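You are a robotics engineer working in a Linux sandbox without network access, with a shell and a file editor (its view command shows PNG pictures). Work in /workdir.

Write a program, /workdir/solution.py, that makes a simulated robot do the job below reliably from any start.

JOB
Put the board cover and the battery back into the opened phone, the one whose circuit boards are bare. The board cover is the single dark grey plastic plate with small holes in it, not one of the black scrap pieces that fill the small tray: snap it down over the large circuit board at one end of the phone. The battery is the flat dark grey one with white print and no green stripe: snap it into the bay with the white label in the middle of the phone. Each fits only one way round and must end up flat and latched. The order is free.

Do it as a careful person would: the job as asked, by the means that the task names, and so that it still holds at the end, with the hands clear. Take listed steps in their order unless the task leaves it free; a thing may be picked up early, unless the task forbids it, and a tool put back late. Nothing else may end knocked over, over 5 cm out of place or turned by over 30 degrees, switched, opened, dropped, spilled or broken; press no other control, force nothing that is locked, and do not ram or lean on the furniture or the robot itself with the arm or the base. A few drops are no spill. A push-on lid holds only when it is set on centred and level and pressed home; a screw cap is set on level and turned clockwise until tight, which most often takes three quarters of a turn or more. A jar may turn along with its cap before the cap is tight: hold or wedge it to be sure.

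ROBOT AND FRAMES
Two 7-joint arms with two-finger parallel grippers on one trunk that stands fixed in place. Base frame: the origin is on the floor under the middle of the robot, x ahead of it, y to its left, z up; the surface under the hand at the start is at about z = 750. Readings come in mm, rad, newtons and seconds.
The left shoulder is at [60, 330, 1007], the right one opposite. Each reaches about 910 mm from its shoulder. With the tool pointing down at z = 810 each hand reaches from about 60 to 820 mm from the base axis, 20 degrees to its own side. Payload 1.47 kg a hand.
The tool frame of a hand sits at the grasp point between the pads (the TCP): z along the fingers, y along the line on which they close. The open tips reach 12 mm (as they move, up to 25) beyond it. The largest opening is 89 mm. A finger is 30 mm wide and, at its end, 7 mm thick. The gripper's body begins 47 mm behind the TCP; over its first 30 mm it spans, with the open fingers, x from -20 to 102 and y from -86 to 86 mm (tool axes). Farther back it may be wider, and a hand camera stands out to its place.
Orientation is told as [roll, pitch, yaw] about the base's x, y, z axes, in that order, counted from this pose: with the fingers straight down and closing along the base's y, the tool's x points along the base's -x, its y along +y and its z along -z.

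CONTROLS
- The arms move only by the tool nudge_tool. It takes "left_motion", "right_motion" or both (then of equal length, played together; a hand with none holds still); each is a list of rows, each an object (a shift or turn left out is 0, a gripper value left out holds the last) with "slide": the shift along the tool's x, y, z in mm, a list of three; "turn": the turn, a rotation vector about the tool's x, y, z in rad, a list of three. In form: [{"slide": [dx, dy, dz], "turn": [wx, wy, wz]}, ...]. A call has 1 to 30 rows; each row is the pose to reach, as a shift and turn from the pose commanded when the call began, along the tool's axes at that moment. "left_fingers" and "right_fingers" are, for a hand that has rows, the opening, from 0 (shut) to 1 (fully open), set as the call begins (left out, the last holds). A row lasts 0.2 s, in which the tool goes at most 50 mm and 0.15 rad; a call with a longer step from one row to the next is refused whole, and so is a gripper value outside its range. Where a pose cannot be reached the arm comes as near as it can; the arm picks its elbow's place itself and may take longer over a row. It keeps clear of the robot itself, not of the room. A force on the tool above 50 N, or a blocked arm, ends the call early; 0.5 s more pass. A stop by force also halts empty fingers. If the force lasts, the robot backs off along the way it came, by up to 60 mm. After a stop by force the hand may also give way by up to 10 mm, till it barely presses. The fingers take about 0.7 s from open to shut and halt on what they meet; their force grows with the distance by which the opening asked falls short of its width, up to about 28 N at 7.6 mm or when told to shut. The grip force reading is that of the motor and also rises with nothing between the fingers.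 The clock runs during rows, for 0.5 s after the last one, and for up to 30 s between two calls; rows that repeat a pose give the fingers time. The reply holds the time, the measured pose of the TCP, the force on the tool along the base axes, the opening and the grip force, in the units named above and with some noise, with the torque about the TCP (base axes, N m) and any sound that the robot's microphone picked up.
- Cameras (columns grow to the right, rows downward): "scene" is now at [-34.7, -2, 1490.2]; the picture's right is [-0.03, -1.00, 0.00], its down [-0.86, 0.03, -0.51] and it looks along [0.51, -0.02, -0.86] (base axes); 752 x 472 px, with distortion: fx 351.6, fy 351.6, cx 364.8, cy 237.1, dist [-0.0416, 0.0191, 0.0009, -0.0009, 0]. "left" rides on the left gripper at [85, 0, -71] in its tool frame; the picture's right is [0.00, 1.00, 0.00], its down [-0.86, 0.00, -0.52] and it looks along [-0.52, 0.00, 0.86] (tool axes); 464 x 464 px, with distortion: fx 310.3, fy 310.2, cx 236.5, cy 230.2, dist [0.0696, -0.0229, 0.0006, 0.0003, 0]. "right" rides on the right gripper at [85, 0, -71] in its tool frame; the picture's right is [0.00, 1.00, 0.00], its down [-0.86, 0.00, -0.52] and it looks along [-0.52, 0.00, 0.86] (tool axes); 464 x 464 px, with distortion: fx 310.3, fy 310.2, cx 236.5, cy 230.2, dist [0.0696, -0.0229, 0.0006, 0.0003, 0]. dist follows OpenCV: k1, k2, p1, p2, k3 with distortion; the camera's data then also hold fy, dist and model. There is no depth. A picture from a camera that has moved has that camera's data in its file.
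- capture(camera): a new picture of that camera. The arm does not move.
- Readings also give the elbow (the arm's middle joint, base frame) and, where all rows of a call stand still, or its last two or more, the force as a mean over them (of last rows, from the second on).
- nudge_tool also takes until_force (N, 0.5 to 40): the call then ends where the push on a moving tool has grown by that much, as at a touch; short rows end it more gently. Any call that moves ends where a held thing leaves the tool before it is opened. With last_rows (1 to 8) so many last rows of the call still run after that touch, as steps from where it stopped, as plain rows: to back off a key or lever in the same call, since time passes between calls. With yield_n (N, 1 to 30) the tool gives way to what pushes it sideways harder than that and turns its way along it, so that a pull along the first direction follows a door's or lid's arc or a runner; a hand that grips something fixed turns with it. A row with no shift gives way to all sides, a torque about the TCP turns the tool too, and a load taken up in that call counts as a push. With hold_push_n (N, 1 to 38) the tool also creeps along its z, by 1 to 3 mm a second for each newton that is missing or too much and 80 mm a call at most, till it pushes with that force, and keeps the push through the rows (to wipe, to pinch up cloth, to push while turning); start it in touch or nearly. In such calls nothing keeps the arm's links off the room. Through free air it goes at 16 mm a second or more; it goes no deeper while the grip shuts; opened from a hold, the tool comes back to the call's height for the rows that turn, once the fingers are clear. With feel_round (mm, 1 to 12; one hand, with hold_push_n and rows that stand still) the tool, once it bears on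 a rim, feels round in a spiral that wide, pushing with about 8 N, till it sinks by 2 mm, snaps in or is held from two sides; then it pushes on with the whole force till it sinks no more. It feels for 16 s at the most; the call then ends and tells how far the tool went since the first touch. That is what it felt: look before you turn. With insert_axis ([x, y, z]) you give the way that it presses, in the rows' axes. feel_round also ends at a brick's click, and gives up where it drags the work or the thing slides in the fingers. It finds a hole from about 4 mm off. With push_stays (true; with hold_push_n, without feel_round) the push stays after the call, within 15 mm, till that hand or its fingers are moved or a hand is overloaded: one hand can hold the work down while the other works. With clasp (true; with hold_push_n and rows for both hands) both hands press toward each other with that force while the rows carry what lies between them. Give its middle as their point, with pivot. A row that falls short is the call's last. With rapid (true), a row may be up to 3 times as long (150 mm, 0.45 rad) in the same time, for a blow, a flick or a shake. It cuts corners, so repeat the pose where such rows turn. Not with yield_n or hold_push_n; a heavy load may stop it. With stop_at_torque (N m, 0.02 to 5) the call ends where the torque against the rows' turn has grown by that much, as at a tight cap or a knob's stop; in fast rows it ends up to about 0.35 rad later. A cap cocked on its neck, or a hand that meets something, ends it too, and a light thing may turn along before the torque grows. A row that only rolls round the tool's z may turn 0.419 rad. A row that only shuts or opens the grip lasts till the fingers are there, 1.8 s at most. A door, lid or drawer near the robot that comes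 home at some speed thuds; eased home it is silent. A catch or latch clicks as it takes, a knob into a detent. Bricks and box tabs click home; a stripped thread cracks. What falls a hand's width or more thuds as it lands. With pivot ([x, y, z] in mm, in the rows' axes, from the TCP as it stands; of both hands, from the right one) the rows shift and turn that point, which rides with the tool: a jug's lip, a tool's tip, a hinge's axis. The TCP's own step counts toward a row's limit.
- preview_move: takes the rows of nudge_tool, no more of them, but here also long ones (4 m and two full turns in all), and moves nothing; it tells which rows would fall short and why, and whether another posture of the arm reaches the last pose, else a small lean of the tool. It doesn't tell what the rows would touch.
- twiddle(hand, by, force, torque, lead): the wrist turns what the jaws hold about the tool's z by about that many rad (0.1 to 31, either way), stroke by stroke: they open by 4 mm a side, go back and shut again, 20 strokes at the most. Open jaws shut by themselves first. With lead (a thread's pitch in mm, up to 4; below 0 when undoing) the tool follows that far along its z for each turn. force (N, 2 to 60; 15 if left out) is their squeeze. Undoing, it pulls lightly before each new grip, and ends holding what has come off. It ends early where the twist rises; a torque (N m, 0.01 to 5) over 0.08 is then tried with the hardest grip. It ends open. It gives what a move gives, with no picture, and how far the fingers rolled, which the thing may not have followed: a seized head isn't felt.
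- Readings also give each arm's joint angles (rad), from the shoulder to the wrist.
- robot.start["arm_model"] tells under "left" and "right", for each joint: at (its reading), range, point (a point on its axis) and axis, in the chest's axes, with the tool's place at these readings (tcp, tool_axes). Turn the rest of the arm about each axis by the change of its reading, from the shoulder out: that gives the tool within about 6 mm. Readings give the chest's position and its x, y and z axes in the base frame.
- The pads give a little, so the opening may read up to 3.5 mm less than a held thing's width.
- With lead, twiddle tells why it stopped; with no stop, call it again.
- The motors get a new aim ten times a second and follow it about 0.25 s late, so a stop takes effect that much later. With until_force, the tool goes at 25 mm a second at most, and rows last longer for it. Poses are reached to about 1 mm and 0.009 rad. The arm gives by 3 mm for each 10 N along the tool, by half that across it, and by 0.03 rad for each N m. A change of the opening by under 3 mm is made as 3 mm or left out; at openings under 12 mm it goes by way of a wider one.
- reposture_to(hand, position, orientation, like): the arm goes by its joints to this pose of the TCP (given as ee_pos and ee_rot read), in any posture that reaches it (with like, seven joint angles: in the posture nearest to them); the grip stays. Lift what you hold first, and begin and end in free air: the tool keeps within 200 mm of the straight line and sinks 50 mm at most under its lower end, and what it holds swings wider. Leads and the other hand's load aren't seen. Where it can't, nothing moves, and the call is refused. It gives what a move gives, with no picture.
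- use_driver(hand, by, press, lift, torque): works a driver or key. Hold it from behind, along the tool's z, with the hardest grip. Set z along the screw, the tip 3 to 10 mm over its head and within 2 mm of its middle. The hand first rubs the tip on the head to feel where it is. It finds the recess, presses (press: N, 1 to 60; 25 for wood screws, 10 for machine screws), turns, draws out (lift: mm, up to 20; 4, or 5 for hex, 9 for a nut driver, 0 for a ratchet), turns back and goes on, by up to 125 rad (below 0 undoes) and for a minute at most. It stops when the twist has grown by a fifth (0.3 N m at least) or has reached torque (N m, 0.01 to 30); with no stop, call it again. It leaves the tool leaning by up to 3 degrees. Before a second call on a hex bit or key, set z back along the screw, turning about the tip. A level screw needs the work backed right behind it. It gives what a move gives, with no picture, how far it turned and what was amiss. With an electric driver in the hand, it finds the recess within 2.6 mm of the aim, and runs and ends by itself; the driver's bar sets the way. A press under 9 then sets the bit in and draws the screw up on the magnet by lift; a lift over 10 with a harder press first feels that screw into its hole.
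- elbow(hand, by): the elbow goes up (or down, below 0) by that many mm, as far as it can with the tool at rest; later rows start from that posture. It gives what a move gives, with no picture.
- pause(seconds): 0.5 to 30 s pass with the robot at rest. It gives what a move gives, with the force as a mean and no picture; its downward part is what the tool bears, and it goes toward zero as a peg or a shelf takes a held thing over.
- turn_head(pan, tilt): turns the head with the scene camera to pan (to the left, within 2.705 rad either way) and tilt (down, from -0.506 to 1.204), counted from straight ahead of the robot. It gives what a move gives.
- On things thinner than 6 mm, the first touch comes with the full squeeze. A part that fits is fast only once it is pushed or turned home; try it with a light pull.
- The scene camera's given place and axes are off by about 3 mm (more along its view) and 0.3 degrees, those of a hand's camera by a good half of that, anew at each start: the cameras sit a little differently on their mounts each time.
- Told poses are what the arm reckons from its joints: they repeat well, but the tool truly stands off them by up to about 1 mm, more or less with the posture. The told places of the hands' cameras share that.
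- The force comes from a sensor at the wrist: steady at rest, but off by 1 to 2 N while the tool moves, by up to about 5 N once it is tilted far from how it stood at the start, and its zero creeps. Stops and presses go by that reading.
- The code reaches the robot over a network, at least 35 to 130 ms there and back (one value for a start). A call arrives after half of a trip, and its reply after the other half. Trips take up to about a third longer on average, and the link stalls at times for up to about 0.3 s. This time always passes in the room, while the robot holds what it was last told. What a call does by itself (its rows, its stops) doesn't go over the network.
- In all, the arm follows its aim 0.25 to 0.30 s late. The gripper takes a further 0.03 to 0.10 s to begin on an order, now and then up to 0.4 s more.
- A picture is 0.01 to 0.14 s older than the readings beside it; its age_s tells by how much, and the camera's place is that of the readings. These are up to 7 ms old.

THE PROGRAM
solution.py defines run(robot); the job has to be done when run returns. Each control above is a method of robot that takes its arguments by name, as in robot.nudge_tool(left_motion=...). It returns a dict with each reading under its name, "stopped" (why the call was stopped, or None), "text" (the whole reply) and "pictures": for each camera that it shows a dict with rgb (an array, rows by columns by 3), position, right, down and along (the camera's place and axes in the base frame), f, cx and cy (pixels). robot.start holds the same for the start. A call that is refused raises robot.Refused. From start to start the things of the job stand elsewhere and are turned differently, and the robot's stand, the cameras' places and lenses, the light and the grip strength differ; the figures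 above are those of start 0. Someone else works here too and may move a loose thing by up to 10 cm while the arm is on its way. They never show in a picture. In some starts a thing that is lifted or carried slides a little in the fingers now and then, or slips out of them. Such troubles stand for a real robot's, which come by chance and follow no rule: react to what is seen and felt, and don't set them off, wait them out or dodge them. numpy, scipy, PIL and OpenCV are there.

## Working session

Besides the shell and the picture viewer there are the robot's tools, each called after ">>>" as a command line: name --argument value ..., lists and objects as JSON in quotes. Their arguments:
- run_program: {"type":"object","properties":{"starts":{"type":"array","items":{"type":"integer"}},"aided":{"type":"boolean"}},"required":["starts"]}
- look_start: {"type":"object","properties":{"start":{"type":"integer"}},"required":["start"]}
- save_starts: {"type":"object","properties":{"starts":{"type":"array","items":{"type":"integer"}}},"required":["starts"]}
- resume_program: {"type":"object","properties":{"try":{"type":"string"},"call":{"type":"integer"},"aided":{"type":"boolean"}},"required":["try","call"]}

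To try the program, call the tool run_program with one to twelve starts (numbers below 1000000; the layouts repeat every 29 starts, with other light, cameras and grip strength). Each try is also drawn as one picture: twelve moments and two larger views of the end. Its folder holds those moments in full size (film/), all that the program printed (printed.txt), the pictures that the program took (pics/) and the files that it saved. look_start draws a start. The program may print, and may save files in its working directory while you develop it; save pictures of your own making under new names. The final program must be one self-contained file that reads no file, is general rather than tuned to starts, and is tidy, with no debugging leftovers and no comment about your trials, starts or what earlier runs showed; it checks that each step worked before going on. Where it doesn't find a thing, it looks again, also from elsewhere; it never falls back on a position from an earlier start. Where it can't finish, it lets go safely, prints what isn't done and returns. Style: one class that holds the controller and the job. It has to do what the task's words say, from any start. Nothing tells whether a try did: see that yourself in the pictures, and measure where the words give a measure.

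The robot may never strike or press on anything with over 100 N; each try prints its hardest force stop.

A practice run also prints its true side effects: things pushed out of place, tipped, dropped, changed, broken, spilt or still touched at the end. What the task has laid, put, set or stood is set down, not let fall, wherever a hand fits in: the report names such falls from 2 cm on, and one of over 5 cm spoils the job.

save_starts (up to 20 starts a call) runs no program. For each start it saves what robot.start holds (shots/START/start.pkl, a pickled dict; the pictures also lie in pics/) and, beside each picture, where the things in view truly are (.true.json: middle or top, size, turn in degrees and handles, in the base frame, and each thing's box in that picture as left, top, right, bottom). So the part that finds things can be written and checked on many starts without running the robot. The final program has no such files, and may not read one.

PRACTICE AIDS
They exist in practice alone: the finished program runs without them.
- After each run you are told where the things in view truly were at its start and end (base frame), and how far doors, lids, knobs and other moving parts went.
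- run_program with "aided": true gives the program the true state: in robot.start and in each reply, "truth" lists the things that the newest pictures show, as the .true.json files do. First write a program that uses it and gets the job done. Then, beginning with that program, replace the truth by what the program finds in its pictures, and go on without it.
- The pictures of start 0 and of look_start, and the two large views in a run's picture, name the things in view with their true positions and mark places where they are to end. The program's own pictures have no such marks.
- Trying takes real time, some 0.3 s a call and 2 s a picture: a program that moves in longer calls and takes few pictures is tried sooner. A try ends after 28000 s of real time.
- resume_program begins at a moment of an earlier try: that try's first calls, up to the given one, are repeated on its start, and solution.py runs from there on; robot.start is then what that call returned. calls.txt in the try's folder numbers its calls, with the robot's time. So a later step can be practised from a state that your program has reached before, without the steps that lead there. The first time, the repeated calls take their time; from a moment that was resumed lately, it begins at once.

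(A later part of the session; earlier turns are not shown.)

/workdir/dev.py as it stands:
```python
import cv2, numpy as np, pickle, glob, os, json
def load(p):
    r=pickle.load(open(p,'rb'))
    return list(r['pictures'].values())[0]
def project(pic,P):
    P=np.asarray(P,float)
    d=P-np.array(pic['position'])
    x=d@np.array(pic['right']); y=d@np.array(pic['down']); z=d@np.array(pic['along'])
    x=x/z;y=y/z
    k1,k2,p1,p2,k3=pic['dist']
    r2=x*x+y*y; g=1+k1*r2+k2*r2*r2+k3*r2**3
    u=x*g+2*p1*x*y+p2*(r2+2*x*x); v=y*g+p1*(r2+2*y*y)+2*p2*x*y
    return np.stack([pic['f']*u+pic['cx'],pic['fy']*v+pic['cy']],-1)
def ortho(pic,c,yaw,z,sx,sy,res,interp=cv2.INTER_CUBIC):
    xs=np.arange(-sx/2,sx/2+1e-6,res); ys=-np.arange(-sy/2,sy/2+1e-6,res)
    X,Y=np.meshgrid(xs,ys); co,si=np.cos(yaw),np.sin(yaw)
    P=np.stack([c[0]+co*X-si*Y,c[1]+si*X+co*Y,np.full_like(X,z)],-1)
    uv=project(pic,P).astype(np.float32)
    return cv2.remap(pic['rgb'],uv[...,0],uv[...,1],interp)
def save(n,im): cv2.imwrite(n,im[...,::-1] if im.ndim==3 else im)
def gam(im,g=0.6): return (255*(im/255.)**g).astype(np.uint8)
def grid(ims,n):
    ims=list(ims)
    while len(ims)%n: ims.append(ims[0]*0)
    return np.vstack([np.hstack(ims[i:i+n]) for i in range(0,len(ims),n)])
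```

```bash
cd /workdir; cat $(ls -d runs/* | tail -1)/printed.txt | cut -c1-200
```

```text
move right [ 350 -400 1000] -> [351.3, -400.0, 1000.1] [0.0, 0.0, 0.0] F [0.4, 0.4, 0.3] T [-0.06, 0.04, 0.0] w 88.7 0.0 j7 -2.688 None  {}
move left [600 100 800] -> [599.4, 100.1, 799.8] [0.0, -0.002, 0.503] F [-0.1, 0.2, 0.2] T [-0.03, -0.02, 0.0] w 88.7 0.1 j7 -2.665 None  {}
hold [600. 100. 800.] [-0.6  0.2 -0.2] [ 1 -2  3] [1.091, 0.803, -0.857, 1.689, 0.709, 0.988, -2.665]
hold [600. 100. 800.] [-0.6  0.2 -0.2] [ 1 -2  3] [1.091, 0.803, -0.857, 1.689, 0.709, 0.988, -2.665]
x [600.2 100.  800. ] [0.3 0.1 0.3] [ 1 -2  3] [1.087, 0.805, -0.857, 1.684, 0.709, 0.988, -2.665]
x [600.4 100.  800. ] [-0.   0.1  0.1] [ 1 -2  3] [1.087, 0.805, -0.855, 1.684, 0.709, 0.988, -2.665]
x [600.6 100.  800. ] [-0.2  0.1  0.1] [ 1 -2  3] [1.087, 0.805, -0.855, 1.684, 0.709, 0.99, -2.665]
x [600.8 100.  800. ] [-0.4  0.1  0.1] [ 1 -2  3] [1.087, 0.805, -0.855, 1.684, 0.709, 0.99, -2.665]
x [601. 100. 800.] [-0.6  0.1  0.1] [ 1 -2  3] [1.087, 0.805, -0.855, 1.684, 0.709, 0.99, -2.665]
x [601.2 100.  800. ] [ 0.3 -0.2 -0.1] [ 1 -2  3] [1.084, 0.808, -0.853, 1.681, 0.709, 0.991, -2.665]
x [601.4 100.  800. ] [ 0.1 -0.1 -0.1] [ 1 -2  3] [1.084, 0.808, -0.855, 1.681, 0.709, 0.99, -2.665]
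x [601.6 100.  800. ] [-0.1 -0.1 -0.1] [ 1 -2  3] [1.084, 0.808, -0.855, 1.681, 0.709, 0.99, -2.665]
x [601.8 100.  800. ] [-0.3 -0.1 -0.1] [ 1 -2  3] [1.084, 0.808, -0.855, 1.681, 0.709, 0.99, -2.665]
x [602. 100. 800.] [ 0.5 -0.3  0. ] [ 1 -2  3] [1.082, 0.81, -0.853, 1.676, 0.709, 0.993, -2.663]
y [602.  100.2 800. ] [ 0.5 -0.3  0. ] [ 1 -2  3] [1.082, 0.81, -0.853, 1.676, 0.709, 0.991, -2.663]
y [602.  100.4 800. ] [ 0.5  0.6 -0.2] [ 1 -2  3] [1.08, 0.808, -0.853, 1.677, 0.709, 0.991, -2.667]
y [602.  100.6 800. ] [ 0.5  0.2 -0.2] [ 1 -2  3] [1.08, 0.808, -0.853, 1.677, 0.709, 0.991, -2.665]
y [602.  100.8 800. ] [ 0.5  0.1 -0.2] [ 1 -2  3] [1.08, 0.808, -0.853, 1.677, 0.709, 0.991, -2.665]
y [602. 101. 800.] [ 0.5 -0.1 -0.2] [ 1 -2  3] [1.08, 0.808, -0.853, 1.677, 0.709, 0.991, -2.665]
y [602.  101.2 800. ] [ 0.5 -0.3 -0.2] [ 1 -2  3] [1.08, 0.808, -0.853, 1.677, 0.709, 0.991, -2.665]
y [602.  101.4 800. ] [ 0.4  0.8 -0.1] [ 1 -2  3] [1.08, 0.806, -0.853, 1.679, 0.707, 0.99, -2.669]
y [602.  101.6 800. ] [ 0.4  0.5 -0.1] [ 1 -2  3] [1.08, 0.808, -0.853, 1.679, 0.707, 0.99, -2.667]
y [602.  101.8 800. ] [ 0.4  0.3 -0.1] [ 1 -2  3] [1.08, 0.808, -0.853, 1.679, 0.707, 0.99, -2.667]
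y [602. 102. 800.] [ 0.4  0.1 -0.1] [ 1 -2  3] [1.08, 0.808, -0.853, 1.679, 0.707, 0.99, -2.667]
z [602.  102.  799.7] [0.4 0.1 0.2] [ 1 -2  3] [1.08, 0.808, -0.853, 1.679, 0.707, 0.99, -2.667]
z [602.  102.  799.4] [0.4 0.1 0.5] [ 1 -2  3] [1.08, 0.808, -0.853, 1.679, 0.707, 0.99, -2.667]
z [602.  102.  799.1] [ 0.4  0.9 -0.2] [ 1 -2  3] [1.079, 0.808, -0.852, 1.682, 0.709, 0.988, -2.67]
z [602.  102.  798.8] [0.5 0.9 0.2] [ 1 -2  3] [1.079, 0.808, -0.852, 1.681, 0.709, 0.988, -2.67]
z [602.  102.  798.5] [0.5 0.9 0.5] [ 1 -2  3] [1.079, 0.808, -0.852, 1.681, 0.709, 0.988, -2.67]
z [602.  102.  798.2] [ 0.3  0.8 -0.5] [ 1 -2  3] [1.077, 0.81, -0.85, 1.682, 0.709, 0.986, -2.67]
z [602.  102.  797.9] [ 0.3  0.8 -0.1] [ 1 -2  3] [1.077, 0.81, -0.85, 1.682, 0.709, 0.986, -2.67]
z [602.  102.  797.6] [0.3 0.7 0.2] [ 1 -2  3] [1.077, 0.81, -0.85, 1.682, 0.709, 0.986, -2.67]
z [602.  102.  797.3] [ 0.5  0.8 -0.5] [ 1 -2  3] [1.077, 0.81, -0.848, 1.682, 0.71, 0.984, -2.67]
z [602. 102. 797.] [ 0.5  0.8 -0.1] [ 1 -2  3] [1.077, 0.81, -0.848, 1.682, 0.71, 0.984, -2.67]
z4 [602. 102. 795.] [ 0.6  0.9 -0.3] [ 1 -2  3] [1.075, 0.813, -0.845, 1.682, 0.712, 0.981, -2.672]
z4 [602. 102. 793.] [ 0.4  0.7 -0.4] [ 1 -2  3] [1.072, 0.817, -0.843, 1.682, 0.714, 0.976, -2.672]
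z4 [602. 102. 791.] [ 0.6  0.8 -0.5] [ 1 -2  3] [1.07, 0.82, -0.84, 1.682, 0.716, 0.972, -2.674]
z4 [602. 102. 789.] [ 0.4  0.9 -0.4] [ 1 -2  3] [1.068, 0.822, -0.836, 1.684, 0.717, 0.969, -2.676]
z4 [602. 102. 787.] [0.4 0.9 0.5] [ 1 -2  3] [1.068, 0.824, -0.834, 1.684, 0.719, 0.967, -2.676]
z4 [602. 102. 785.] [0.3 0.9 0.3] [ 1 -2  3] [1.065, 0.827, -0.831, 1.684, 0.721, 0.963, -2.677]
hold [602. 102. 785.] [0.4 0.9 0.4] [ 1 -2  3] [1.065, 0.826, -0.831, 1.684, 0.721, 0.963, -2.677]
hold [602. 102. 785.] [0.4 0.9 0.4] [ 1 -2  3] [1.065, 0.826, -0.831, 1.684, 0.721, 0.963, -2.677]
hold [602. 102. 785.] [0.4 0.9 0.4] [ 1 -2  3] [1.065, 0.826, -0.831, 1.684, 0.721, 0.963, -2.677]
hold [602. 102. 785.] [0.4 0.9 0.4] [ 1 -2  3] [1.065, 0.826, -0.831, 1.684, 0.721, 0.963, -2.677]
up [602. 102. 797.] [-0.4  0.9 -0.9] [ 1 -2  3] [1.073, 0.805, -0.841, 1.686, 0.703, 0.977, -2.667]
z3 [602. 102. 794.] [-0.2  0.8  0.3] [ 1 -2  3] [1.07, 0.808, -0.836, 1.688, 0.705, 0.974, -2.669]
z3 [602. 102. 791.] [-0.1  0.9  0.3] [ 1 -2  3] [1.066, 0.812, -0.833, 1.688, 0.707, 0.969, -2.669]
z3 [602. 102. 788.] [ 0.3  0.8 -0.3] [ 1 -2  3] [1.063, 0.817, -0.826, 1.686, 0.71, 0.963, -2.67]
z3 [602. 102. 785.] [ 0.1  0.7 -0.1] [ 1 -2  3] [1.059, 0.822, -0.822, 1.686, 0.714, 0.958, -2.672]
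up [602. 102. 797.] [-0.3  0.7  0.4] [ 1 -2  3] [1.068, 0.798, -0.833, 1.688, 0.693, 0.974, -2.662]
z3 [602. 102. 794.] [ 0.2  0.4 -0.2] [ 1 -2  3] [1.077, 0.815, -0.848, 1.684, 0.716, 0.979, -2.674]
z3 [602. 102. 791.] [-0.1  0.7 -0.1] [ 1 -2  3] [1.075, 0.819, -0.843, 1.686, 0.719, 0.974, -2.676]
z3 [602. 102. 788.] [0.2 0.7 0.1] [ 1 -2  3] [1.072, 0.824, -0.838, 1.686, 0.723, 0.969, -2.677]
z3 [602. 102. 785.] [-0.   0.6 -0.1] [ 1 -2  3] [1.068, 0.827, -0.833, 1.686, 0.724, 0.963, -2.679]
```

```bash
cd /workdir; cat > vis.py <<'E'
import cv2
import numpy as np
from scipy.ndimage import gaussian_filter1d, map_coordinates
from scipy.spatial.transform import Rotation

TABLE = 750.0


def frame(xyz=(0, 0, 0), turn=(0, 0, 0)):
    """4 x 4 pose from a place and a rotation vector."""
    pose = np.eye(4)
    pose[:3, :3] = Rotation.from_rotvec(turn).as_matrix()
    pose[:3, 3] = xyz
    return pose


def apply(pose, points):
    return points @ pose[:3, :3].T + pose[:3, 3]


def rim(x0, x1, y0, y1, z, radius=0.0, foot=None, bright=False):
    """Edge points of a rounded rectangle, as rows x, y, z, normal x, normal y, foot z.

    The normal points to the brighter side. Seen from outside, the edge of a body lies at its foot.
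    """
    rows = []
    corners = [(x1 - radius, y1 - radius), (x0 + radius, y1 - radius),
               (x0 + radius, y0 + radius), (x1 - radius, y0 + radius)]
    for side, corner in enumerate(np.array(corners)):
        count = round(radius * 1.3)
        for angle in (side + (np.arange(count) + 0.5) / max(count, 1)) * np.pi / 2:
            normal = np.array([np.cos(angle), np.sin(angle)])
            rows.append([*(corner + radius * normal), z, *normal])
        normal = np.array([(0, 1), (-1, 0), (0, -1), (1, 0)][side])
        span = corners[(side + 1) % 4] - corner
        count = int(np.linalg.norm(span) / 1.5)
        rows += [[*(corner + radius * normal + span * k / count), z, *normal] for k in range(1, count)]
    rows = np.array(rows) * ([1, 1, 1, -1, -1] if bright else 1)
    return np.c_[rows, np.full(len(rows), z if foot is None else foot)]


def disc(x, y, radius, z, bright=False):
    return rim(x - radius, x + radius, y - radius, y + radius, z, radius, bright=bright)


def cover_outline():
    """Round corners at -x, two notches at +x; only the ribs reach down to the foot."""
    rows = np.vstack([rim(-23.8, 99, -35, 35, 3.5, 7.15, foot=1.15), rim(-99, 23.8, -35, 35, 3.5, foot=1.15)])
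    first = np.arange(len(rows)) < len(rim(-23.8, 99, -35, 35, 3.5, 7.15))
    rows = rows[first == (rows[:, 0] < 0)]
    x, y = rows[:, 0], rows[:, 1]
    rows[(abs(y) > 34.9) & (x > -12), 5] = 0.0
    rows[(x < -23.7) & (abs(y) < 19), 5] = 0.5
    rows[(x > 23.7) & ((abs(y - 12) < 4.3) | (abs(y + 11.6) < 5.2)), 0] = 22.1
    return rows


PHONE = dict(name="phone", size=(142, 72, 5.05),
             outline=rim(-71, 71, -36, 36, 5.05, 10, foot=0),
             marks=np.vstack([rim(-3.2, 31.0, -16.2, 16.0, 3.2, bright=True),
                              rim(55.5, 61.25, -3.25, 7.9, 5.05, bright=True),
                              disc(66, 22, 1.7, 5.05, True), disc(-27, 0, 2.1, 5.05, True),
                              disc(-63.75, 28, 1.85, 5.05, True), disc(-63.75, -28, 1.85, 5.05, True)]))
COVER = dict(name="board cover", size=(47.6, 70, 3.5), outline=cover_outline(),
             marks=np.vstack([disc(-9.75, 0, 3.75, 3.85), disc(0.2, 0, 3.75, 3.85)]))
BATTERY = dict(name="battery", size=(73, 64, 4.6),
               outline=rim(-36.5, 36.5, -32, 32, 4.6, foot=0),
               marks=np.vstack([rim(-34.65, -31.15, 17.1, 29.1, 4.6, bright=True),
                                rim(17.15, 26.6, 15.05, 24.55, 4.6, 2.0, bright=True)]))


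def project(picture, points):
    axes = np.array([picture["right"], picture["down"], picture["along"]])
    x, y, depth = np.moveaxis((points - picture["position"]) @ axes.T, -1, 0)
    depth = np.maximum(depth, 0.5 * np.hypot(x, y) + 1e-6)
    x, y = x / depth, y / depth
    k1, k2, p1, p2, k3 = picture["dist"]
    r2 = x * x + y * y
    gain = 1 + r2 * (k1 + r2 * (k2 + r2 * k3))
    u = x * gain + 2 * p1 * x * y + p2 * (r2 + 2 * x * x)
    v = y * gain + p1 * (r2 + 2 * y * y) + 2 * p2 * x * y
    return np.stack([picture["f"] * u + picture["cx"], picture["fy"] * v + picture["cy"]], -1)


def light(picture):
    return ((picture["rgb"] / 255.0) ** 2.2 @ [0.3, 0.59, 0.11]).astype(np.float32)


def in_sight(picture, points, boxes):
    pixels = project(picture, points)
    height, width = picture["rgb"].shape[:2]
    seen = ((pixels > 3) & (pixels < [width - 4, height - 4])).all(-1)
    for pose, low, high in boxes:
        back = np.linalg.inv(pose)
        eye = apply(back, np.array(picture["position"]))
        ray = apply(back, points) - eye + 1e-9
        a, b = (low - eye) / ray, (high - eye) / ray
        enter, leave = np.minimum(a, b).max(-1), np.maximum(a, b).min(-1)
        seen &= (enter > leave) | (enter > 1) | (leave < 0)
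    return seen


def candidates(picture, thing, centre, reach, boxes=(), cell=2.0, count=4):
    """Places and headings where the slopes of the picture, seen from above, match the thing's edges."""
    edges = np.vstack([thing["outline"], thing["marks"]])
    half = int(np.hypot(*thing["size"][:2]) / 2 / cell) + 2
    nx, ny = (int(r / cell) + half for r in reach)
    grid = np.stack(np.meshgrid(centre[0] + cell * np.arange(-nx, nx + 1), centre[1] + cell * np.arange(-ny, ny + 1),
                                TABLE + 3.0, indexing="ij"), -1)[:, :, 0]
    pixels = project(picture, grid).astype(np.float32)
    top = np.log(cv2.remap(cv2.GaussianBlur(light(picture), (0, 0), 0.6), pixels, None, cv2.INTER_LINEAR) + 0.01)
    slope = np.stack(np.gradient(cv2.GaussianBlur(top, (0, 0), 0.8)), -1)
    slope /= np.linalg.norm(slope, axis=-1, keepdims=True) + 0.08
    slope *= cv2.erode(in_sight(picture, grid, boxes).astype(np.uint8), np.ones((3, 3)))[..., None]
    found = []
    for yaw in np.radians(np.arange(0, 360, 4)):
        spin = frame(turn=(0, 0, yaw))[:2, :2]
        stencil = np.zeros((2 * half + 1, 2 * half + 1, 2), np.float32)
        np.add.at(stencil, tuple(np.round(edges[:, :2] @ spin.T / cell).astype(int).T + half), edges[:, 3:5] @ spin.T)
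        score = cv2.matchTemplate(slope, stencil, cv2.TM_CCORR) / len(edges)
        _, best, _, (column, row) = cv2.minMaxLoc(score)
        found.append((best, yaw, grid[row + half, column + half, :2]))
    kept = []
    for best, yaw, place in sorted(found, key=lambda item: -item[0]):
        if all(np.linalg.norm(place - other) > 15 or np.cos(yaw - turn) < 0.9 for _, turn, other in kept):
            kept.append((best, yaw, place))
    return [(best, frame((*place, TABLE), (0, 0, yaw))) for best, yaw, place in kept[:count]]


def edge_offsets(image, pixels, normals, span):
    """How far along each normal the strongest rise in brightness lies, and whether there is one."""
    steps = np.arange(-span - 2, span + 2.01, 0.25)
    places = pixels[:, None] + steps[:, None] * normals[:, None]
    along = normals[:, None, ::-1] * [1, -1]
    profile = np.mean([map_coordinates(image, np.moveaxis(places + k * along, -1, 0)[::-1], order=1, mode="nearest")
                       for k in (-1, 0, 1)], axis=0)
    rise = gaussian_filter1d(profile, 2.4, order=1) * 4
    before, here, after = rise[:, 7:-9], rise[:, 8:-8], rise[:, 9:-7]
    contrast = np.where((here >= before) & (here > after), here / (profile[:, 8:-8] + 0.004), 0)
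    best = np.arange(len(pixels)), contrast.argmax(1)
    bend = np.minimum(before[best] - 2 * here[best] + after[best], -1e-12)
    return steps[8:-8][best[1]] + 0.125 * (before[best] - after[best]) / bend, contrast[best] > 0.04


def fit(picture, thing, guess, slack, boxes=(), spans=(8, 5, 3, 1.5, 1.5)):
    """Pose that lays the thing's edges on those of the picture; slack is how far it may be from the guess."""
    edges = np.vstack([thing["outline"], thing["marks"]])
    is_mark = np.arange(len(edges)) >= len(thing["outline"])
    image, change = light(picture), np.zeros(6)
    stiffness = np.diag(1 / np.square(slack))

    def moved(by):
        return guess @ frame(by[:3], by[3:])

    for span in spans:
        eye = apply(np.linalg.inv(moved(change)), np.array(picture["position"]))
        facing = ((eye[:2] - edges[:, :2]) * edges[:, 3:5]).sum(1) > 0
        points = np.c_[edges[:, :2], np.where(facing, edges[:, 5], edges[:, 2])]

        def pixels_of(by, shift=0.0):
            return project(picture, apply(moved(by), points + shift))

        pixels = pixels_of(change)
        tangents = pixels_of(change, 0.1 * edges[:, [4, 3, 2]] * [-1, 1, 0]) - pixels
        normals = tangents[:, ::-1] * [-1, 1] / np.linalg.norm(tangents, axis=1, keepdims=True)
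        seen = in_sight(picture, apply(moved(change), points), boxes)
        offsets, sharp = edge_offsets(image, pixels, normals, span)
        slopes = np.stack([((pixels_of(change + 1e-4 * axis) - pixels) * normals).sum(1) / 1e-4
                           for axis in np.eye(6)], 1)
        step = np.zeros(6)
        for scale in np.geomspace(span / 1.5, span / 6, 8):
            weights = (seen & sharp) / (1 + ((offsets - slopes @ step) / scale) ** 2) ** 2 / (2 * scale) ** 2
            step = np.linalg.solve(slopes.T @ (slopes * weights[:, None]) + stiffness,
                                   slopes.T @ (weights * offsets) - stiffness @ change)
        change = change + step
    good = seen & sharp & (abs(offsets - slopes @ step) < 0.6)
    return dict(pose=moved(change), seen=seen.mean(), outline=good[~is_mark].sum() / max(seen[~is_mark].sum(), 1),
                marks=good[is_mark].sum() / max(seen[is_mark].sum(), 1), dbg=(pixels, seen, good, offsets - slopes @ step))
E
cat > /tmp/a.py <<'E'
import sys,time; sys.path.insert(0,'/workdir')
from dev import load,pickle,json
from vis import *
LY=(30,30,1.5,.005,.005,.3)
d='runs/004_start7/'
for th,pre,ys,c,yaw in [(PHONE,'p',[20,65,110,155,200,245,290,'top'],(568,115),-92),(COVER,'c',[20,65,110,155,200,245,290,'top'],(490,150),90),(BATTERY,'b',[270,180,90,10,'top'],(490,-50),90)]:
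    for y in ys:
        t=time.time()
        r=fit(load(d+f'{pre}{y}.pkl'),th,frame((c[0]+1,c[1]-1,750),(0,0,np.radians(yaw+1))),LY)
        print(pre,y,np.round(r['pose'][:3,3],2),np.round(Rotation.from_matrix(r['pose'][:3,:3]).as_euler('xyz',degrees=True),2),np.round([r['seen'],r['outline'],r['marks']],2),round(time.time()-t,2))
for s in range(0,29,3):
    st=pickle.load(open(f'shots/{s}/start.pkl','rb'))
    for cam in ('scene','left','right'):
        pic=st['pictures'][cam]; tr={x['name']:x for x in json.load(open(f'shots/{s}/pics/000_{cam}.true.json'))['things']}
        for th,n in [(PHONE,'opened phone'),(COVER,'black board cover'),(BATTERY,'old phone battery')]:
            if n not in tr: continue
            t=time.time(); cs=candidates(pic,th,(600,0),(200,330)); out=[]
            for sc,g in cs:
                r=fit(pic,th,g,LY,spans=(3,2,1.5,1.5)); P=r['pose']
                e=np.linalg.norm(P[:2,3]-tr[n]['centre'][:2]); a=(np.degrees(np.arctan2(P[1,0],P[0,0]))-tr[n]['yaw']+180)%360-180
                out.append(f"[{sc:.2f} e{e:3.0f} a{a:4.0f} s{r['seen']:.1f} o{r['outline']:.2f} m{r['marks']:.2f}]")
            print(s,cam,n[-5:],*out,round(time.time()-t,1))
E
python3 /tmp/a.py
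```

```text
p 20 [567.12 115.54 753.12] [ 2.000e-02 -3.000e-02 -9.171e+01] [1.   0.93 1.  ] 0.03
p 65 [567.11 114.5  753.22] [ 1.400e-01 -3.000e-02 -9.178e+01] [1.   0.99 0.99] 0.03
p 110 [567.86 114.25 753.45] [-9.000e-02  2.000e-02 -9.177e+01] [1.   0.98 1.  ] 0.02
p 155 [569.   113.81 753.33] [-2.000e-02  2.000e-02 -9.178e+01] [1.   0.97 1.  ] 0.02
p 200 [569.15 114.36 753.62] [-1.600e-01 -8.000e-02 -9.175e+01] [1.   0.96 1.  ] 0.02
p 245 [569.64 115.8  753.3 ] [-9.000e-02 -8.000e-02 -9.178e+01] [1.   1.   0.99] 0.02
p 290 [568.67 116.52 753.44] [ 3.000e-02 -1.200e-01 -9.179e+01] [1.   0.98 1.  ] 0.02
p top [568.34 115.77 753.53] [ 7.000e-02 -1.000e-02 -9.177e+01] [1.   0.97 1.  ] 0.02
c 20 [489.05 150.2  752.93] [ 0.14  0.09 89.96] [1.   0.99 0.12] 0.02
c 65 [489.06 149.16 753.03] [-2.000e-02  1.500e-01  9.002e+01] [1.   0.99 0.98] 0.02
c 110 [489.69 149.21 753.33] [ 0.14  0.12 90.03] [1. 1. 1.] 0.02
c 155 [490.89 148.78 753.12] [3.200e-01 7.000e-02 9.004e+01] [1. 1. 1.] 0.02
c 200 [491.29 149.41 753.62] [ 1.400e-01 -1.000e-02  9.001e+01] [1.   0.99 1.  ] 0.02
c 245 [491.61 150.96 753.52] [ 0.    0.24 90.07] [1.   0.89 1.  ] 0.02
c 290 [490.71 151.06 753.24] [ 0.1   0.26 89.96] [1.   0.98 0.92] 0.02
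c top [490.09 150.92 753.88] [1.000e-02 3.000e-02 9.004e+01] [1. 1. 1.] 0.02
b 270 [491.24 -49.53 753.5 ] [1.000e-02 7.000e-02 9.009e+01] [1.   0.76 1.  ] 0.02
b 180 [490.9  -50.72 753.46] [-3.000e-02  2.000e-02  9.005e+01] [1.  0.9 1. ] 0.02
b 90 [489.53 -50.74 753.57] [-3.000e-02 -4.000e-02  8.997e+01] [1.   0.89 1.  ] 0.02
b 10 [489.74 -49.09 753.5 ] [-3.000e-02  5.000e-02  9.005e+01] [1.  0.9 1. ] 0.02
b top [490.2  -49.26 753.49] [-7.000e-02  3.000e-02  9.005e+01] [1.   0.85 1.  ] 0.02
0 scene phone [0.76 e  1 a   0 s1.0 o1.00 m0.85] [0.61 e  1 a-180 s1.0 o1.00 m0.40] [0.36 e334 a  50 s1.0 o0.44 m0.25] [0.36 e 29 a-180 s1.0 o0.55 m0.66] 0.6
0 scene cover [0.66 e  1 a 179 s1.0 o0.90 m0.28] [0.65 e  1 a  -0 s1.0 o1.00 m0.33] [0.52 e 89 a  26 s1.0 o0.48 m0.28] [0.52 e 93 a  25 s1.0 o0.68 m0.15] 0.7
0 scene ttery [0.68 e  1 a  -1 s1.0 o0.85 m0.86] [0.67 e216 a-154 s1.0 o0.68 m0.17] [0.67 e216 a  26 s1.0 o0.67 m0.03] [0.62 e  1 a 179 s1.0 o0.85 m0.00] 0.7
0 left phone [0.78 e  3 a   0 s1.0 o0.67 m1.00] [0.58 e  3 a-180 s1.0 o0.73 m0.44] [0.51 e 24 a-180 s1.0 o0.30 m0.65] [0.35 e 55 a  92 s1.0 o0.16 m0.28] 0.6
0 left cover [0.83 e  5 a  -0 s1.0 o0.53 m0.95] [0.74 e  4 a-180 s1.0 o0.45 m0.55] [0.55 e 97 a  26 s1.0 o0.43 m0.28] [0.54 e 98 a-154 s1.0 o0.49 m0.25] 0.6
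0 left ttery [0.57 e189 a 116 s1.0 o0.43 m0.00] [0.56 e232 a -63 s1.0 o0.59 m0.19] [0.55 e189 a -64 s1.0 o0.43 m0.03] [0.51 e195 a  26 s1.0 o0.48 m0.03] 0.7
0 right phone [0.65 e  3 a   0 s0.8 o0.95 m1.00] [0.51 e  3 a-180 s0.8 o0.95 m0.36] [0.43 e 24 a-180 s0.7 o0.70 m0.76] [0.42 e 51 a  87 s1.0 o0.23 m0.22] 0.6
0 right cover [0.53 e 94 a-154 s1.0 o0.51 m0.10] [0.52 e204 a  90 s1.0 o0.58 m0.30] [0.51 e203 a -90 s1.0 o0.53 m0.25] [0.51 e115 a 116 s1.0 o0.40 m0.03] 0.7
0 right ttery [0.73 e  3 a  -0 s1.0 o0.66 m0.97] [0.64 e  3 a-180 s1.0 o0.66 m0.03] [0.56 e192 a 116 s1.0 o0.64 m0.03] [0.55 e192 a -64 s1.0 o0.64 m0.17] 0.7
3 scene phone [0.72 e  8 a  -1 s1.0 o0.94 m0.93] [0.56 e  8 a 180 s1.0 o0.90 m0.44] [0.40 e 34 a-180 s1.0 o0.54 m0.65] [0.37 e 30 a  89 s1.0 o0.23 m0.53] 0.6
3 scene cover [0.71 e  7 a  -0 s1.0 o0.99 m0.53] [0.69 e  7 a-180 s1.0 o0.86 m0.33] [0.52 e200 a -90 s1.0 o0.65 m0.30] [0.51 e137 a  92 s1.0 o0.66 m0.17] 0.7
3 scene ttery [0.68 e  7 a   0 s1.0 o0.86 m0.97] [0.63 e213 a   4 s1.0 o0.82 m0.11] [0.62 e213 a-176 s1.0 o0.82 m0.14] [0.60 e  6 a-179 s1.0 o0.88 m0.28] 0.7
3 left phone [0.60 e  1 a  -1 s1.0 o0.74 m0.97] [0.49 e  1 a 179 s1.0 o0.74 m0.35] [0.48 e 27 a 180 s1.0 o0.43 m0.63] [0.35 e 19 a  85 s1.0 o0.18 m0.28] 0.6
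3 left cover [0.61 e  2 a-180 s1.0 o0.77 m0.00] [0.60 e  2 a  -0 s1.0 o0.94 m0.00] [0.50 e131 a  94 s1.0 o0.49 m0.12] [0.49 e102 a -86 s1.0 o0.46 m0.03] 0.7
3 left ttery [0.61 e201 a   3 s1.0 o0.80 m0.03] [0.59 e201 a-177 s1.0 o0.80 m0.31] [0.52 e193 a -86 s1.0 o0.61 m0.47] [0.49 e194 a  94 s1.0 o0.55 m0.08] 0.7
3 right phone [0.70 e  3 a  -0 s1.0 o0.78 m0.86] [0.53 e  3 a 179 s1.0 o0.79 m0.45] [0.38 e212 a  86 s1.0 o0.43 m0.11] [0.38 e 25 a  92 s1.0 o0.24 m0.40] 0.6
3 right cover [0.83 e  4 a  -0 s1.0 o0.99 m1.00] [0.73 e  4 a 180 s1.0 o0.69 m0.53] [0.53 e201 a  90 s1.0 o0.55 m0.23] [0.51 e201 a -90 s1.0 o0.48 m0.20] 0.7
3 right ttery [0.70 e  4 a  -0 s1.0 o0.69 m1.00] [0.63 e  4 a 180 s1.0 o0.69 m0.03] [0.54 e  2 a  82 s1.0 o0.31 m0.64] [0.50 e164 a -86 s1.0 o0.59 m0.28] 0.7
6 scene phone [0.75 e 12 a  -0 s1.0 o0.94 m0.82] [0.58 e 12 a 180 s1.0 o0.94 m0.46] [0.37 e 13 a 180 s1.0 o0.66 m0.12] [0.35 e255 a -48 s1.0 o0.37 m0.44] 0.6
6 scene cover [0.69 e 12 a   0 s1.0 o1.00 m0.70] [0.67 e 12 a-180 s1.0 o0.94 m0.38] [0.55 e154 a -89 s1.0 o0.54 m0.28] [0.52 e192 a  30 s1.0 o0.37 m0.05] 0.7
6 scene ttery [0.69 e 12 a   0 s1.0 o0.89 m0.78] [0.69 e149 a  91 s1.0 o0.68 m0.14] [0.68 e142 a -90 s1.0 o0.67 m0.08] [0.61 e 12 a-180 s1.0 o0.89 m0.00] 0.7
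6 left phone [0.83 e  3 a  -1 s1.0 o0.94 m0.97] [0.61 e  3 a 179 s1.0 o0.94 m0.42] [0.38 e 24 a  89 s1.0 o0.26 m0.31] [0.36 e 46 a -91 s1.0 o0.24 m0.25] 0.6
6 left cover [0.64 e  3 a  -0 s1.0 o0.97 m0.03] [0.63 e  3 a 180 s1.0 o0.74 m0.10] [0.55 e152 a -91 s1.0 o0.40 m0.23] [0.52 e139 a  89 s1.0 o0.50 m0.00] 0.7
6 left ttery [0.65 e126 a  89 s1.0 o0.60 m0.03] [0.65 e126 a -91 s1.0 o0.60 m0.00] [0.59 e104 a  -0 s1.0 o0.59 m0.03] [0.58 e132 a 179 s1.0 o0.67 m0.06] 0.7
6 right phone [0.34 e188 a 120 s1.0 o0.19 m0.15] [0.33 e205 a -62 s1.0 o0.13 m0.22] [0.32 e260 a -43 s1.0 o0.15 m0.22] [0.28 e189 a -66 s1.0 o0.33 m0.21] 0.6
6 right cover [0.43 e306 a 180 s1.0 o0.37 m0.12] [0.42 e306 a  -1 s1.0 o0.41 m0.05] [0.40 e298 a-145 s1.0 o0.30 m0.05] [0.39 e330 a-150 s1.0 o0.38 m0.07] 0.7
6 right ttery [0.46 e179 a -62 s1.0 o0.27 m0.33] [0.45 e178 a 121 s1.0 o0.36 m0.03] [0.44 e189 a  39 s1.0 o0.32 m0.08] [0.43 e189 a-141 s1.0 o0.31 m0.11] 0.7
9 scene phone [0.79 e 11 a  -0 s1.0 o0.99 m0.91] [0.60 e 12 a 179 s1.0 o0.96 m0.51] [0.46 e 10 a-175 s1.0 o0.44 m0.32] [0.41 e 39 a 179 s1.0 o0.52 m0.66] 0.6
9 scene cover [0.75 e 11 a  -0 s1.0 o1.00 m0.90] [0.73 e 11 a-180 s1.0 o0.94 m0.50] [0.55 e198 a -90 s1.0 o0.51 m0.30] [0.52 e181 a  91 s1.0 o0.64 m0.15] 0.7
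9 scene ttery [0.71 e 10 a  -0 s1.0 o0.88 m0.97] [0.69 e178 a  90 s1.0 o0.68 m0.08] [0.68 e173 a -89 s1.0 o0.65 m0.14] [0.62 e 10 a-180 s1.0 o0.89 m0.14] 0.7
9 left phone [0.80 e  1 a  -0 s1.0 o0.92 m0.94] [0.60 e  1 a 180 s1.0 o0.91 m0.43] [0.45 e 28 a 180 s1.0 o0.52 m0.65] [0.36 e 21 a -90 s1.0 o0.24 m0.32] 0.6
9 left cover [0.59 e113 a -88 s1.0 o0.38 m0.33] [0.58 e  1 a 180 s1.0 o0.72 m0.00] [0.52 e175 a -89 s1.0 o0.52 m0.30] [0.52 e  1 a  -0 s1.0 o0.95 m0.00] 0.7
9 left ttery [0.61 e166 a  91 s1.0 o0.51 m0.19] [0.61 e166 a -90 s1.0 o0.48 m0.14] [0.56 e127 a-179 s1.0 o0.57 m0.06] [0.56 e127 a   1 s1.0 o0.57 m0.08] 0.7
9 right phone [0.32 e180 a 121 s1.0 o0.35 m0.07] [0.31 e192 a -63 s1.0 o0.13 m0.15] [0.29 e276 a 170 s1.0 o0.20 m0.13] [0.29 e237 a -49 s1.0 o0.17 m0.13] 0.6
9 right cover [0.44 e445 a 179 s1.0 o0.36 m0.20] [0.44 e205 a  90 s0.8 o0.48 m0.10] [0.42 e328 a-151 s1.0 o0.35 m0.25] [0.41 e205 a -91 s0.8 o0.48 m0.25] 0.7
9 right ttery [0.45 e175 a 117 s1.0 o0.34 m0.08] [0.44 e174 a -61 s1.0 o0.38 m0.17] [0.43 e182 a  28 s1.0 o0.33 m0.19] [0.39 e181 a-144 s1.0 o0.22 m0.17] 0.7
12 scene phone [0.70 e  3 a   1 s1.0 o0.87 m0.83] [0.55 e 25 a-179 s1.0 o0.62 m0.64] [0.54 e 26 a-179 s1.0 o0.72 m0.25] [0.36 e226 a  75 s1.0 o0.43 m0.34] 0.6
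12 scene cover [0.67 e  3 a  -0 s1.0 o1.00 m0.70] [0.67 e  3 a 180 s1.0 o0.94 m0.42] [0.52 e126 a 138 s1.0 o0.46 m0.15] [0.51 e134 a -45 s1.0 o0.52 m0.17] 0.7
12 scene ttery [0.69 e179 a 138 s1.0 o0.70 m0.11] [0.69 e  4 a   0 s1.0 o0.89 m0.81] [0.67 e179 a -42 s1.0 o0.72 m0.25] [0.61 e183 a  47 s1.0 o0.74 m0.11] 0.7
12 left phone [0.52 e  2 a   1 s1.0 o0.68 m0.78] [0.42 e 37 a -85 s1.0 o0.31 m0.19] [0.40 e  2 a-179 s1.0 o0.68 m0.41] [0.40 e 53 a  88 s1.0 o0.36 m0.28] 0.6
12 left cover [0.75 e  2 a  -0 s1.0 o0.97 m0.05] [0.66 e  1 a 180 s1.0 o0.66 m0.00] [0.52 e140 a-132 s1.0 o0.38 m0.38] [0.47 e129 a -43 s1.0 o0.54 m0.25] 0.7
12 left ttery [0.49 e233 a-134 s1.0 o0.49 m0.14] [0.48 e228 a -44 s1.0 o0.57 m0.17] [0.48 e173 a -42 s1.0 o0.45 m0.00] [0.48 e233 a  46 s1.0 o0.51 m0.03] 0.7
12 right phone [0.34 e230 a  70 s1.0 o0.21 m0.19] [0.33 e161 a-137 s0.7 o0.59 m0.06] [0.33 e219 a-110 s1.0 o0.22 m0.15] [0.32 e213 a -47 s0.7 o0.45 m0.20] 0.6
12 right cover [0.56 e201 a -90 s1.0 o0.54 m0.17] [0.55 e201 a  90 s1.0 o0.61 m0.15] [0.51 e185 a-180 s1.0 o0.41 m0.00] [0.50 e186 a  -0 s1.0 o0.46 m0.00] 0.7
12 right ttery [0.82 e  0 a  -0 s1.0 o0.66 m0.97] [0.69 e  1 a 180 s1.0 o0.53 m0.14] [0.52 e  8 a  90 s1.0 o0.56 m0.28] [0.49 e  4 a -90 s1.0 o0.62 m0.11] 0.6
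15 scene phone [0.71 e  7 a   0 s1.0 o0.98 m0.88] [0.56 e  7 a-180 s1.0 o0.98 m0.40] [0.49 e 14 a 180 s1.0 o0.78 m0.10] [0.40 e 33 a-180 s1.0 o0.59 m0.66] 0.6
15 scene cover [0.67 e  7 a  -1 s1.0 o1.00 m0.82] [0.67 e  7 a 180 s1.0 o0.91 m0.50] [0.54 e178 a -82 s1.0 o0.59 m0.20] [0.52 e206 a  90 s1.0 o0.72 m0.20] 0.7
15 scene ttery [0.68 e  6 a  -0 s1.0 o0.85 m0.78] [0.66 e199 a 100 s1.0 o0.62 m0.11] [0.66 e194 a -80 s1.0 o0.62 m0.11] [0.62 e  6 a 180 s1.0 o0.85 m0.06] 0.7
15 left phone [0.79 e  2 a   0 s1.0 o0.95 m0.96] [0.61 e  2 a-180 s1.0 o0.95 m0.40] [0.46 e 26 a-180 s1.0 o0.49 m0.65] [0.40 e 23 a  91 s1.0 o0.36 m0.25] 0.6
15 left cover [0.66 e  2 a  -0 s1.0 o0.89 m0.00] [0.63 e  2 a 180 s1.0 o0.69 m0.00] [0.54 e169 a -82 s1.0 o0.41 m0.30] [0.53 e153 a 100 s1.0 o0.58 m0.03] 0.7
15 left ttery [0.60 e189 a 100 s1.0 o0.65 m0.17] [0.60 e189 a -80 s1.0 o0.65 m0.22] [0.59 e152 a-169 s1.0 o0.61 m0.00] [0.58 e152 a  11 s1.0 o0.61 m0.00] 0.7
15 right phone [0.33 e231 a -73 s1.0 o0.19 m0.20] [0.31 e217 a 113 s1.0 o0.36 m0.11] [0.31 e276 a -53 s1.0 o0.15 m0.10] [0.28 e245 a   1 s1.0 o0.19 m0.13] 0.6
15 right cover [0.44 e204 a  90 s0.8 o0.55 m0.28] [0.43 e215 a   0 s1.0 o0.46 m0.28] [0.43 e204 a -90 s0.8 o0.59 m0.28] [0.42 e215 a 180 s1.0 o0.52 m0.25] 0.7
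15 right ttery [0.52 e  2 a  -0 s0.7 o1.00 m0.95] [0.49 e  2 a 180 s0.7 o1.00 m0.13] [0.49 e 10 a  89 s0.9 o0.45 m0.06] [0.45 e  7 a -90 s0.7 o0.55 m0.15] 0.7
18 scene phone [0.73 e  1 a  -0 s1.0 o1.00 m0.75] [0.58 e  1 a 180 s1.0 o1.00 m0.52] [0.41 e 54 a  93 s1.0 o0.44 m0.39] [0.39 e 28 a 179 s1.0 o0.62 m0.66] 0.6
18 scene ttery [0.68 e181 a 177 s1.0 o0.66 m0.11] [0.68 e  0 a   0 s1.0 o0.89 m0.75] [0.62 e181 a  -3 s1.0 o0.66 m0.00] [0.61 e229 a -90 s1.0 o0.72 m0.11] 0.7
18 left phone [0.31 e144 a  48 s1.0 o0.36 m0.22] [0.30 e144 a-132 s1.0 o0.37 m0.10] [0.28 e 42 a  91 s0.7 o0.27 m0.23] [0.28 e 45 a -89 s0.8 o0.30 m0.22] 0.6
18 left ttery [0.46 e233 a -90 s0.9 o0.42 m0.25] [0.42 e291 a  46 s1.0 o0.37 m0.25] [0.42 e234 a  86 s0.9 o0.28 m0.33] [0.39 e291 a-134 s1.0 o0.44 m0.19] 0.7
18 right phone [0.36 e269 a  30 s1.0 o0.23 m0.10] [0.34 e259 a-149 s1.0 o0.26 m0.09] [0.33 e319 a  42 s1.0 o0.20 m0.18] [0.32 e161 a-178 s0.7 o0.65 m0.04] 0.6
18 right ttery [0.79 e  2 a  -0 s1.0 o0.65 m1.00] [0.69 e  2 a-180 s1.0 o0.65 m0.11] [0.50 e  3 a  83 s1.0 o0.17 m0.11] [0.46 e178 a -61 s1.0 o0.38 m0.28] 0.7
21 scene phone [0.75 e  1 a  -0 s1.0 o0.94 m0.87] [0.57 e  1 a 180 s1.0 o0.94 m0.38] [0.47 e 27 a 180 s1.0 o0.56 m0.64] [0.43 e 25 a 180 s1.0 o0.60 m0.10] 0.6
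21 scene cover [0.67 e  1 a   0 s1.0 o1.00 m0.72] [0.65 e  1 a-180 s1.0 o0.88 m0.35] [0.57 e196 a  14 s1.0 o0.36 m0.00] [0.56 e200 a-172 s1.0 o0.56 m0.00] 0.7
21 scene ttery [0.70 e  1 a   0 s1.0 o0.88 m0.94] [0.68 e119 a 102 s1.0 o0.64 m0.17] [0.68 e112 a -80 s1.0 o0.62 m0.14] [0.61 e  1 a-180 s1.0 o0.88 m0.03] 0.7
21 left phone [0.81 e  3 a   0 s1.0 o0.87 m0.99] [0.62 e  3 a-180 s1.0 o0.87 m0.35] [0.45 e 29 a-180 s1.0 o0.51 m0.63] [0.40 e 21 a -90 s1.0 o0.27 m0.31] 0.6
21 left cover [0.58 e  3 a 180 s1.0 o0.78 m0.00] [0.54 e 97 a 102 s1.0 o0.48 m0.20] [0.54 e  3 a  -0 s1.0 o0.93 m0.00] [0.54 e108 a-166 s1.0 o0.44 m0.47] 0.7
21 left ttery [0.63 e111 a 101 s1.0 o0.56 m0.11] [0.62 e111 a -79 s1.0 o0.56 m0.17] [0.59 e145 a-169 s1.0 o0.52 m0.00] [0.55 e101 a  11 s1.0 o0.59 m0.06] 0.7
21 right phone [0.33 e217 a 105 s1.0 o0.17 m0.16] [0.32 e202 a -75 s1.0 o0.16 m0.16] [0.29 e273 a 121 s1.0 o0.20 m0.10] [0.28 e258 a -53 s1.0 o0.15 m0.08] 0.6
21 right cover [0.50 e205 a  87 s1.0 o0.30 m0.38] [0.49 e202 a -90 s1.0 o0.45 m0.10] [0.42 e331 a-149 s1.0 o0.31 m0.23] [0.39 e213 a  -0 s1.0 o0.50 m0.17] 0.6
21 right ttery [0.68 e  1 a  -0 s0.8 o0.61 m0.47] [0.56 e  3 a 180 s0.9 o0.44 m0.14] [0.46 e  8 a  90 s1.0 o0.38 m0.06] [0.46 e179 a -61 s1.0 o0.35 m0.03] 0.6
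24 scene phone [0.78 e  2 a  -0 s1.0 o0.94 m0.87] [0.59 e  2 a 180 s1.0 o0.94 m0.37] [0.45 e 28 a 180 s1.0 o0.59 m0.66] [0.38 e218 a 121 s1.0 o0.32 m0.30] 0.6
24 scene cover [0.69 e  3 a  -0 s1.0 o1.00 m0.75] [0.67 e  3 a-180 s1.0 o0.89 m0.33] [0.55 e 96 a  88 s1.0 o0.46 m0.35] [0.52 e137 a -91 s1.0 o0.51 m0.33] 0.7
24 scene ttery [0.70 e175 a  90 s1.0 o0.64 m0.11] [0.69 e168 a -90 s1.0 o0.67 m0.19] [0.68 e  2 a  -0 s1.0 o0.84 m0.92] [0.61 e  2 a-180 s1.0 o0.86 m0.03] 0.7
24 left phone [0.76 e  0 a   0 s0.9 o0.79 m1.00] [0.56 e  1 a-180 s0.9 o0.79 m0.43] [0.40 e 27 a-180 s0.8 o0.54 m0.65] [0.36 e 50 a  92 s1.0 o0.13 m0.28] 0.6
24 left cover [0.85 e  1 a  -0 s1.0 o0.75 m0.88] [0.75 e  2 a 180 s1.0 o0.53 m0.50] [0.51 e138 a  92 s1.0 o0.32 m0.05] [0.50 e139 a -90 s1.0 o0.30 m0.20] 0.7
24 left ttery [0.58 e202 a-180 s1.0 o0.52 m0.14] [0.55 e204 a   0 s1.0 o0.58 m0.03] [0.50 e205 a -90 s1.0 o0.57 m0.03] [0.49 e189 a  90 s1.0 o0.52 m0.17] 0.7
24 right phone [0.38 e128 a  36 s1.0 o0.37 m0.19] [0.36 e219 a 120 s1.0 o0.26 m0.28] [0.36 e127 a  39 s1.0 o0.29 m0.26] [0.35 e263 a 133 s1.0 o0.23 m0.13] 0.6
24 right cover [0.55 e203 a  90 s1.0 o0.52 m0.33] [0.54 e203 a -90 s1.0 o0.56 m0.25] [0.49 e189 a   0 s1.0 o0.38 m0.15] [0.49 e190 a 177 s1.0 o0.34 m0.25] 0.7
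24 right ttery [0.80 e  1 a  -0 s1.0 o0.81 m0.94] [0.69 e  1 a-180 s1.0 o0.81 m0.17] [0.51 e 10 a  91 s1.0 o0.28 m0.36] [0.45 e175 a -60 s1.0 o0.38 m0.22] 0.7
27 scene phone [0.74 e  5 a  -0 s1.0 o1.00 m0.86] [0.60 e  5 a 180 s1.0 o1.00 m0.44] [0.41 e 23 a 180 s1.0 o0.54 m0.65] [0.38 e299 a-101 s1.0 o0.49 m0.16] 0.6
27 scene cover [0.64 e  5 a-180 s1.0 o0.89 m0.20] [0.63 e  5 a   0 s1.0 o1.00 m0.42] [0.52 e 99 a -93 s1.0 o0.58 m0.40] [0.51 e140 a  86 s1.0 o0.57 m0.05] 0.7
27 scene ttery [0.68 e  5 a  -0 s1.0 o0.90 m0.97] [0.66 e168 a 175 s1.0 o0.59 m0.11] [0.64 e174 a  -5 s1.0 o0.74 m0.14] [0.62 e217 a -94 s1.0 o0.73 m0.00] 0.7
27 left phone [0.71 e  2 a  -0 s0.9 o0.68 m0.98] [0.54 e  2 a 180 s0.9 o0.66 m0.36] [0.41 e 31 a 179 s0.8 o0.41 m0.71] [0.39 e 24 a  89 s1.0 o0.23 m0.36] 0.6
27 left cover [0.81 e  2 a  -0 s1.0 o0.77 m0.20] [0.73 e  3 a 179 s1.0 o0.53 m0.25] [0.54 e 97 a -93 s1.0 o0.50 m0.17] [0.51 e 97 a  89 s1.0 o0.43 m0.20] 0.7
27 left ttery [0.56 e209 a  86 s1.0 o0.47 m0.14] [0.53 e209 a -94 s1.0 o0.47 m0.14] [0.49 e165 a 176 s1.0 o0.56 m0.17] [0.49 e207 a  -5 s1.0 o0.34 m0.22] 0.7
27 right phone [0.38 e  2 a  -0 s0.5 o0.77 m1.00] [0.37 e144 a 127 s1.0 o0.27 m0.20] [0.36 e232 a  36 s1.0 o0.25 m0.13] [0.36 e145 a -52 s1.0 o0.27 m0.13] 0.6
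27 right cover [0.55 e203 a  90 s1.0 o0.56 m0.23] [0.54 e203 a -90 s1.0 o0.50 m0.23] [0.50 e190 a 176 s1.0 o0.39 m0.07] [0.49 e191 a  -4 s1.0 o0.36 m0.25] 0.7
27 right ttery [0.78 e  1 a  -0 s1.0 o0.64 m1.00] [0.68 e  5 a 179 s1.0 o0.41 m0.03] [0.51 e142 a  91 s0.8 o0.30 m0.22] [0.50 e  3 a  82 s1.0 o0.20 m0.17] 0.7
```

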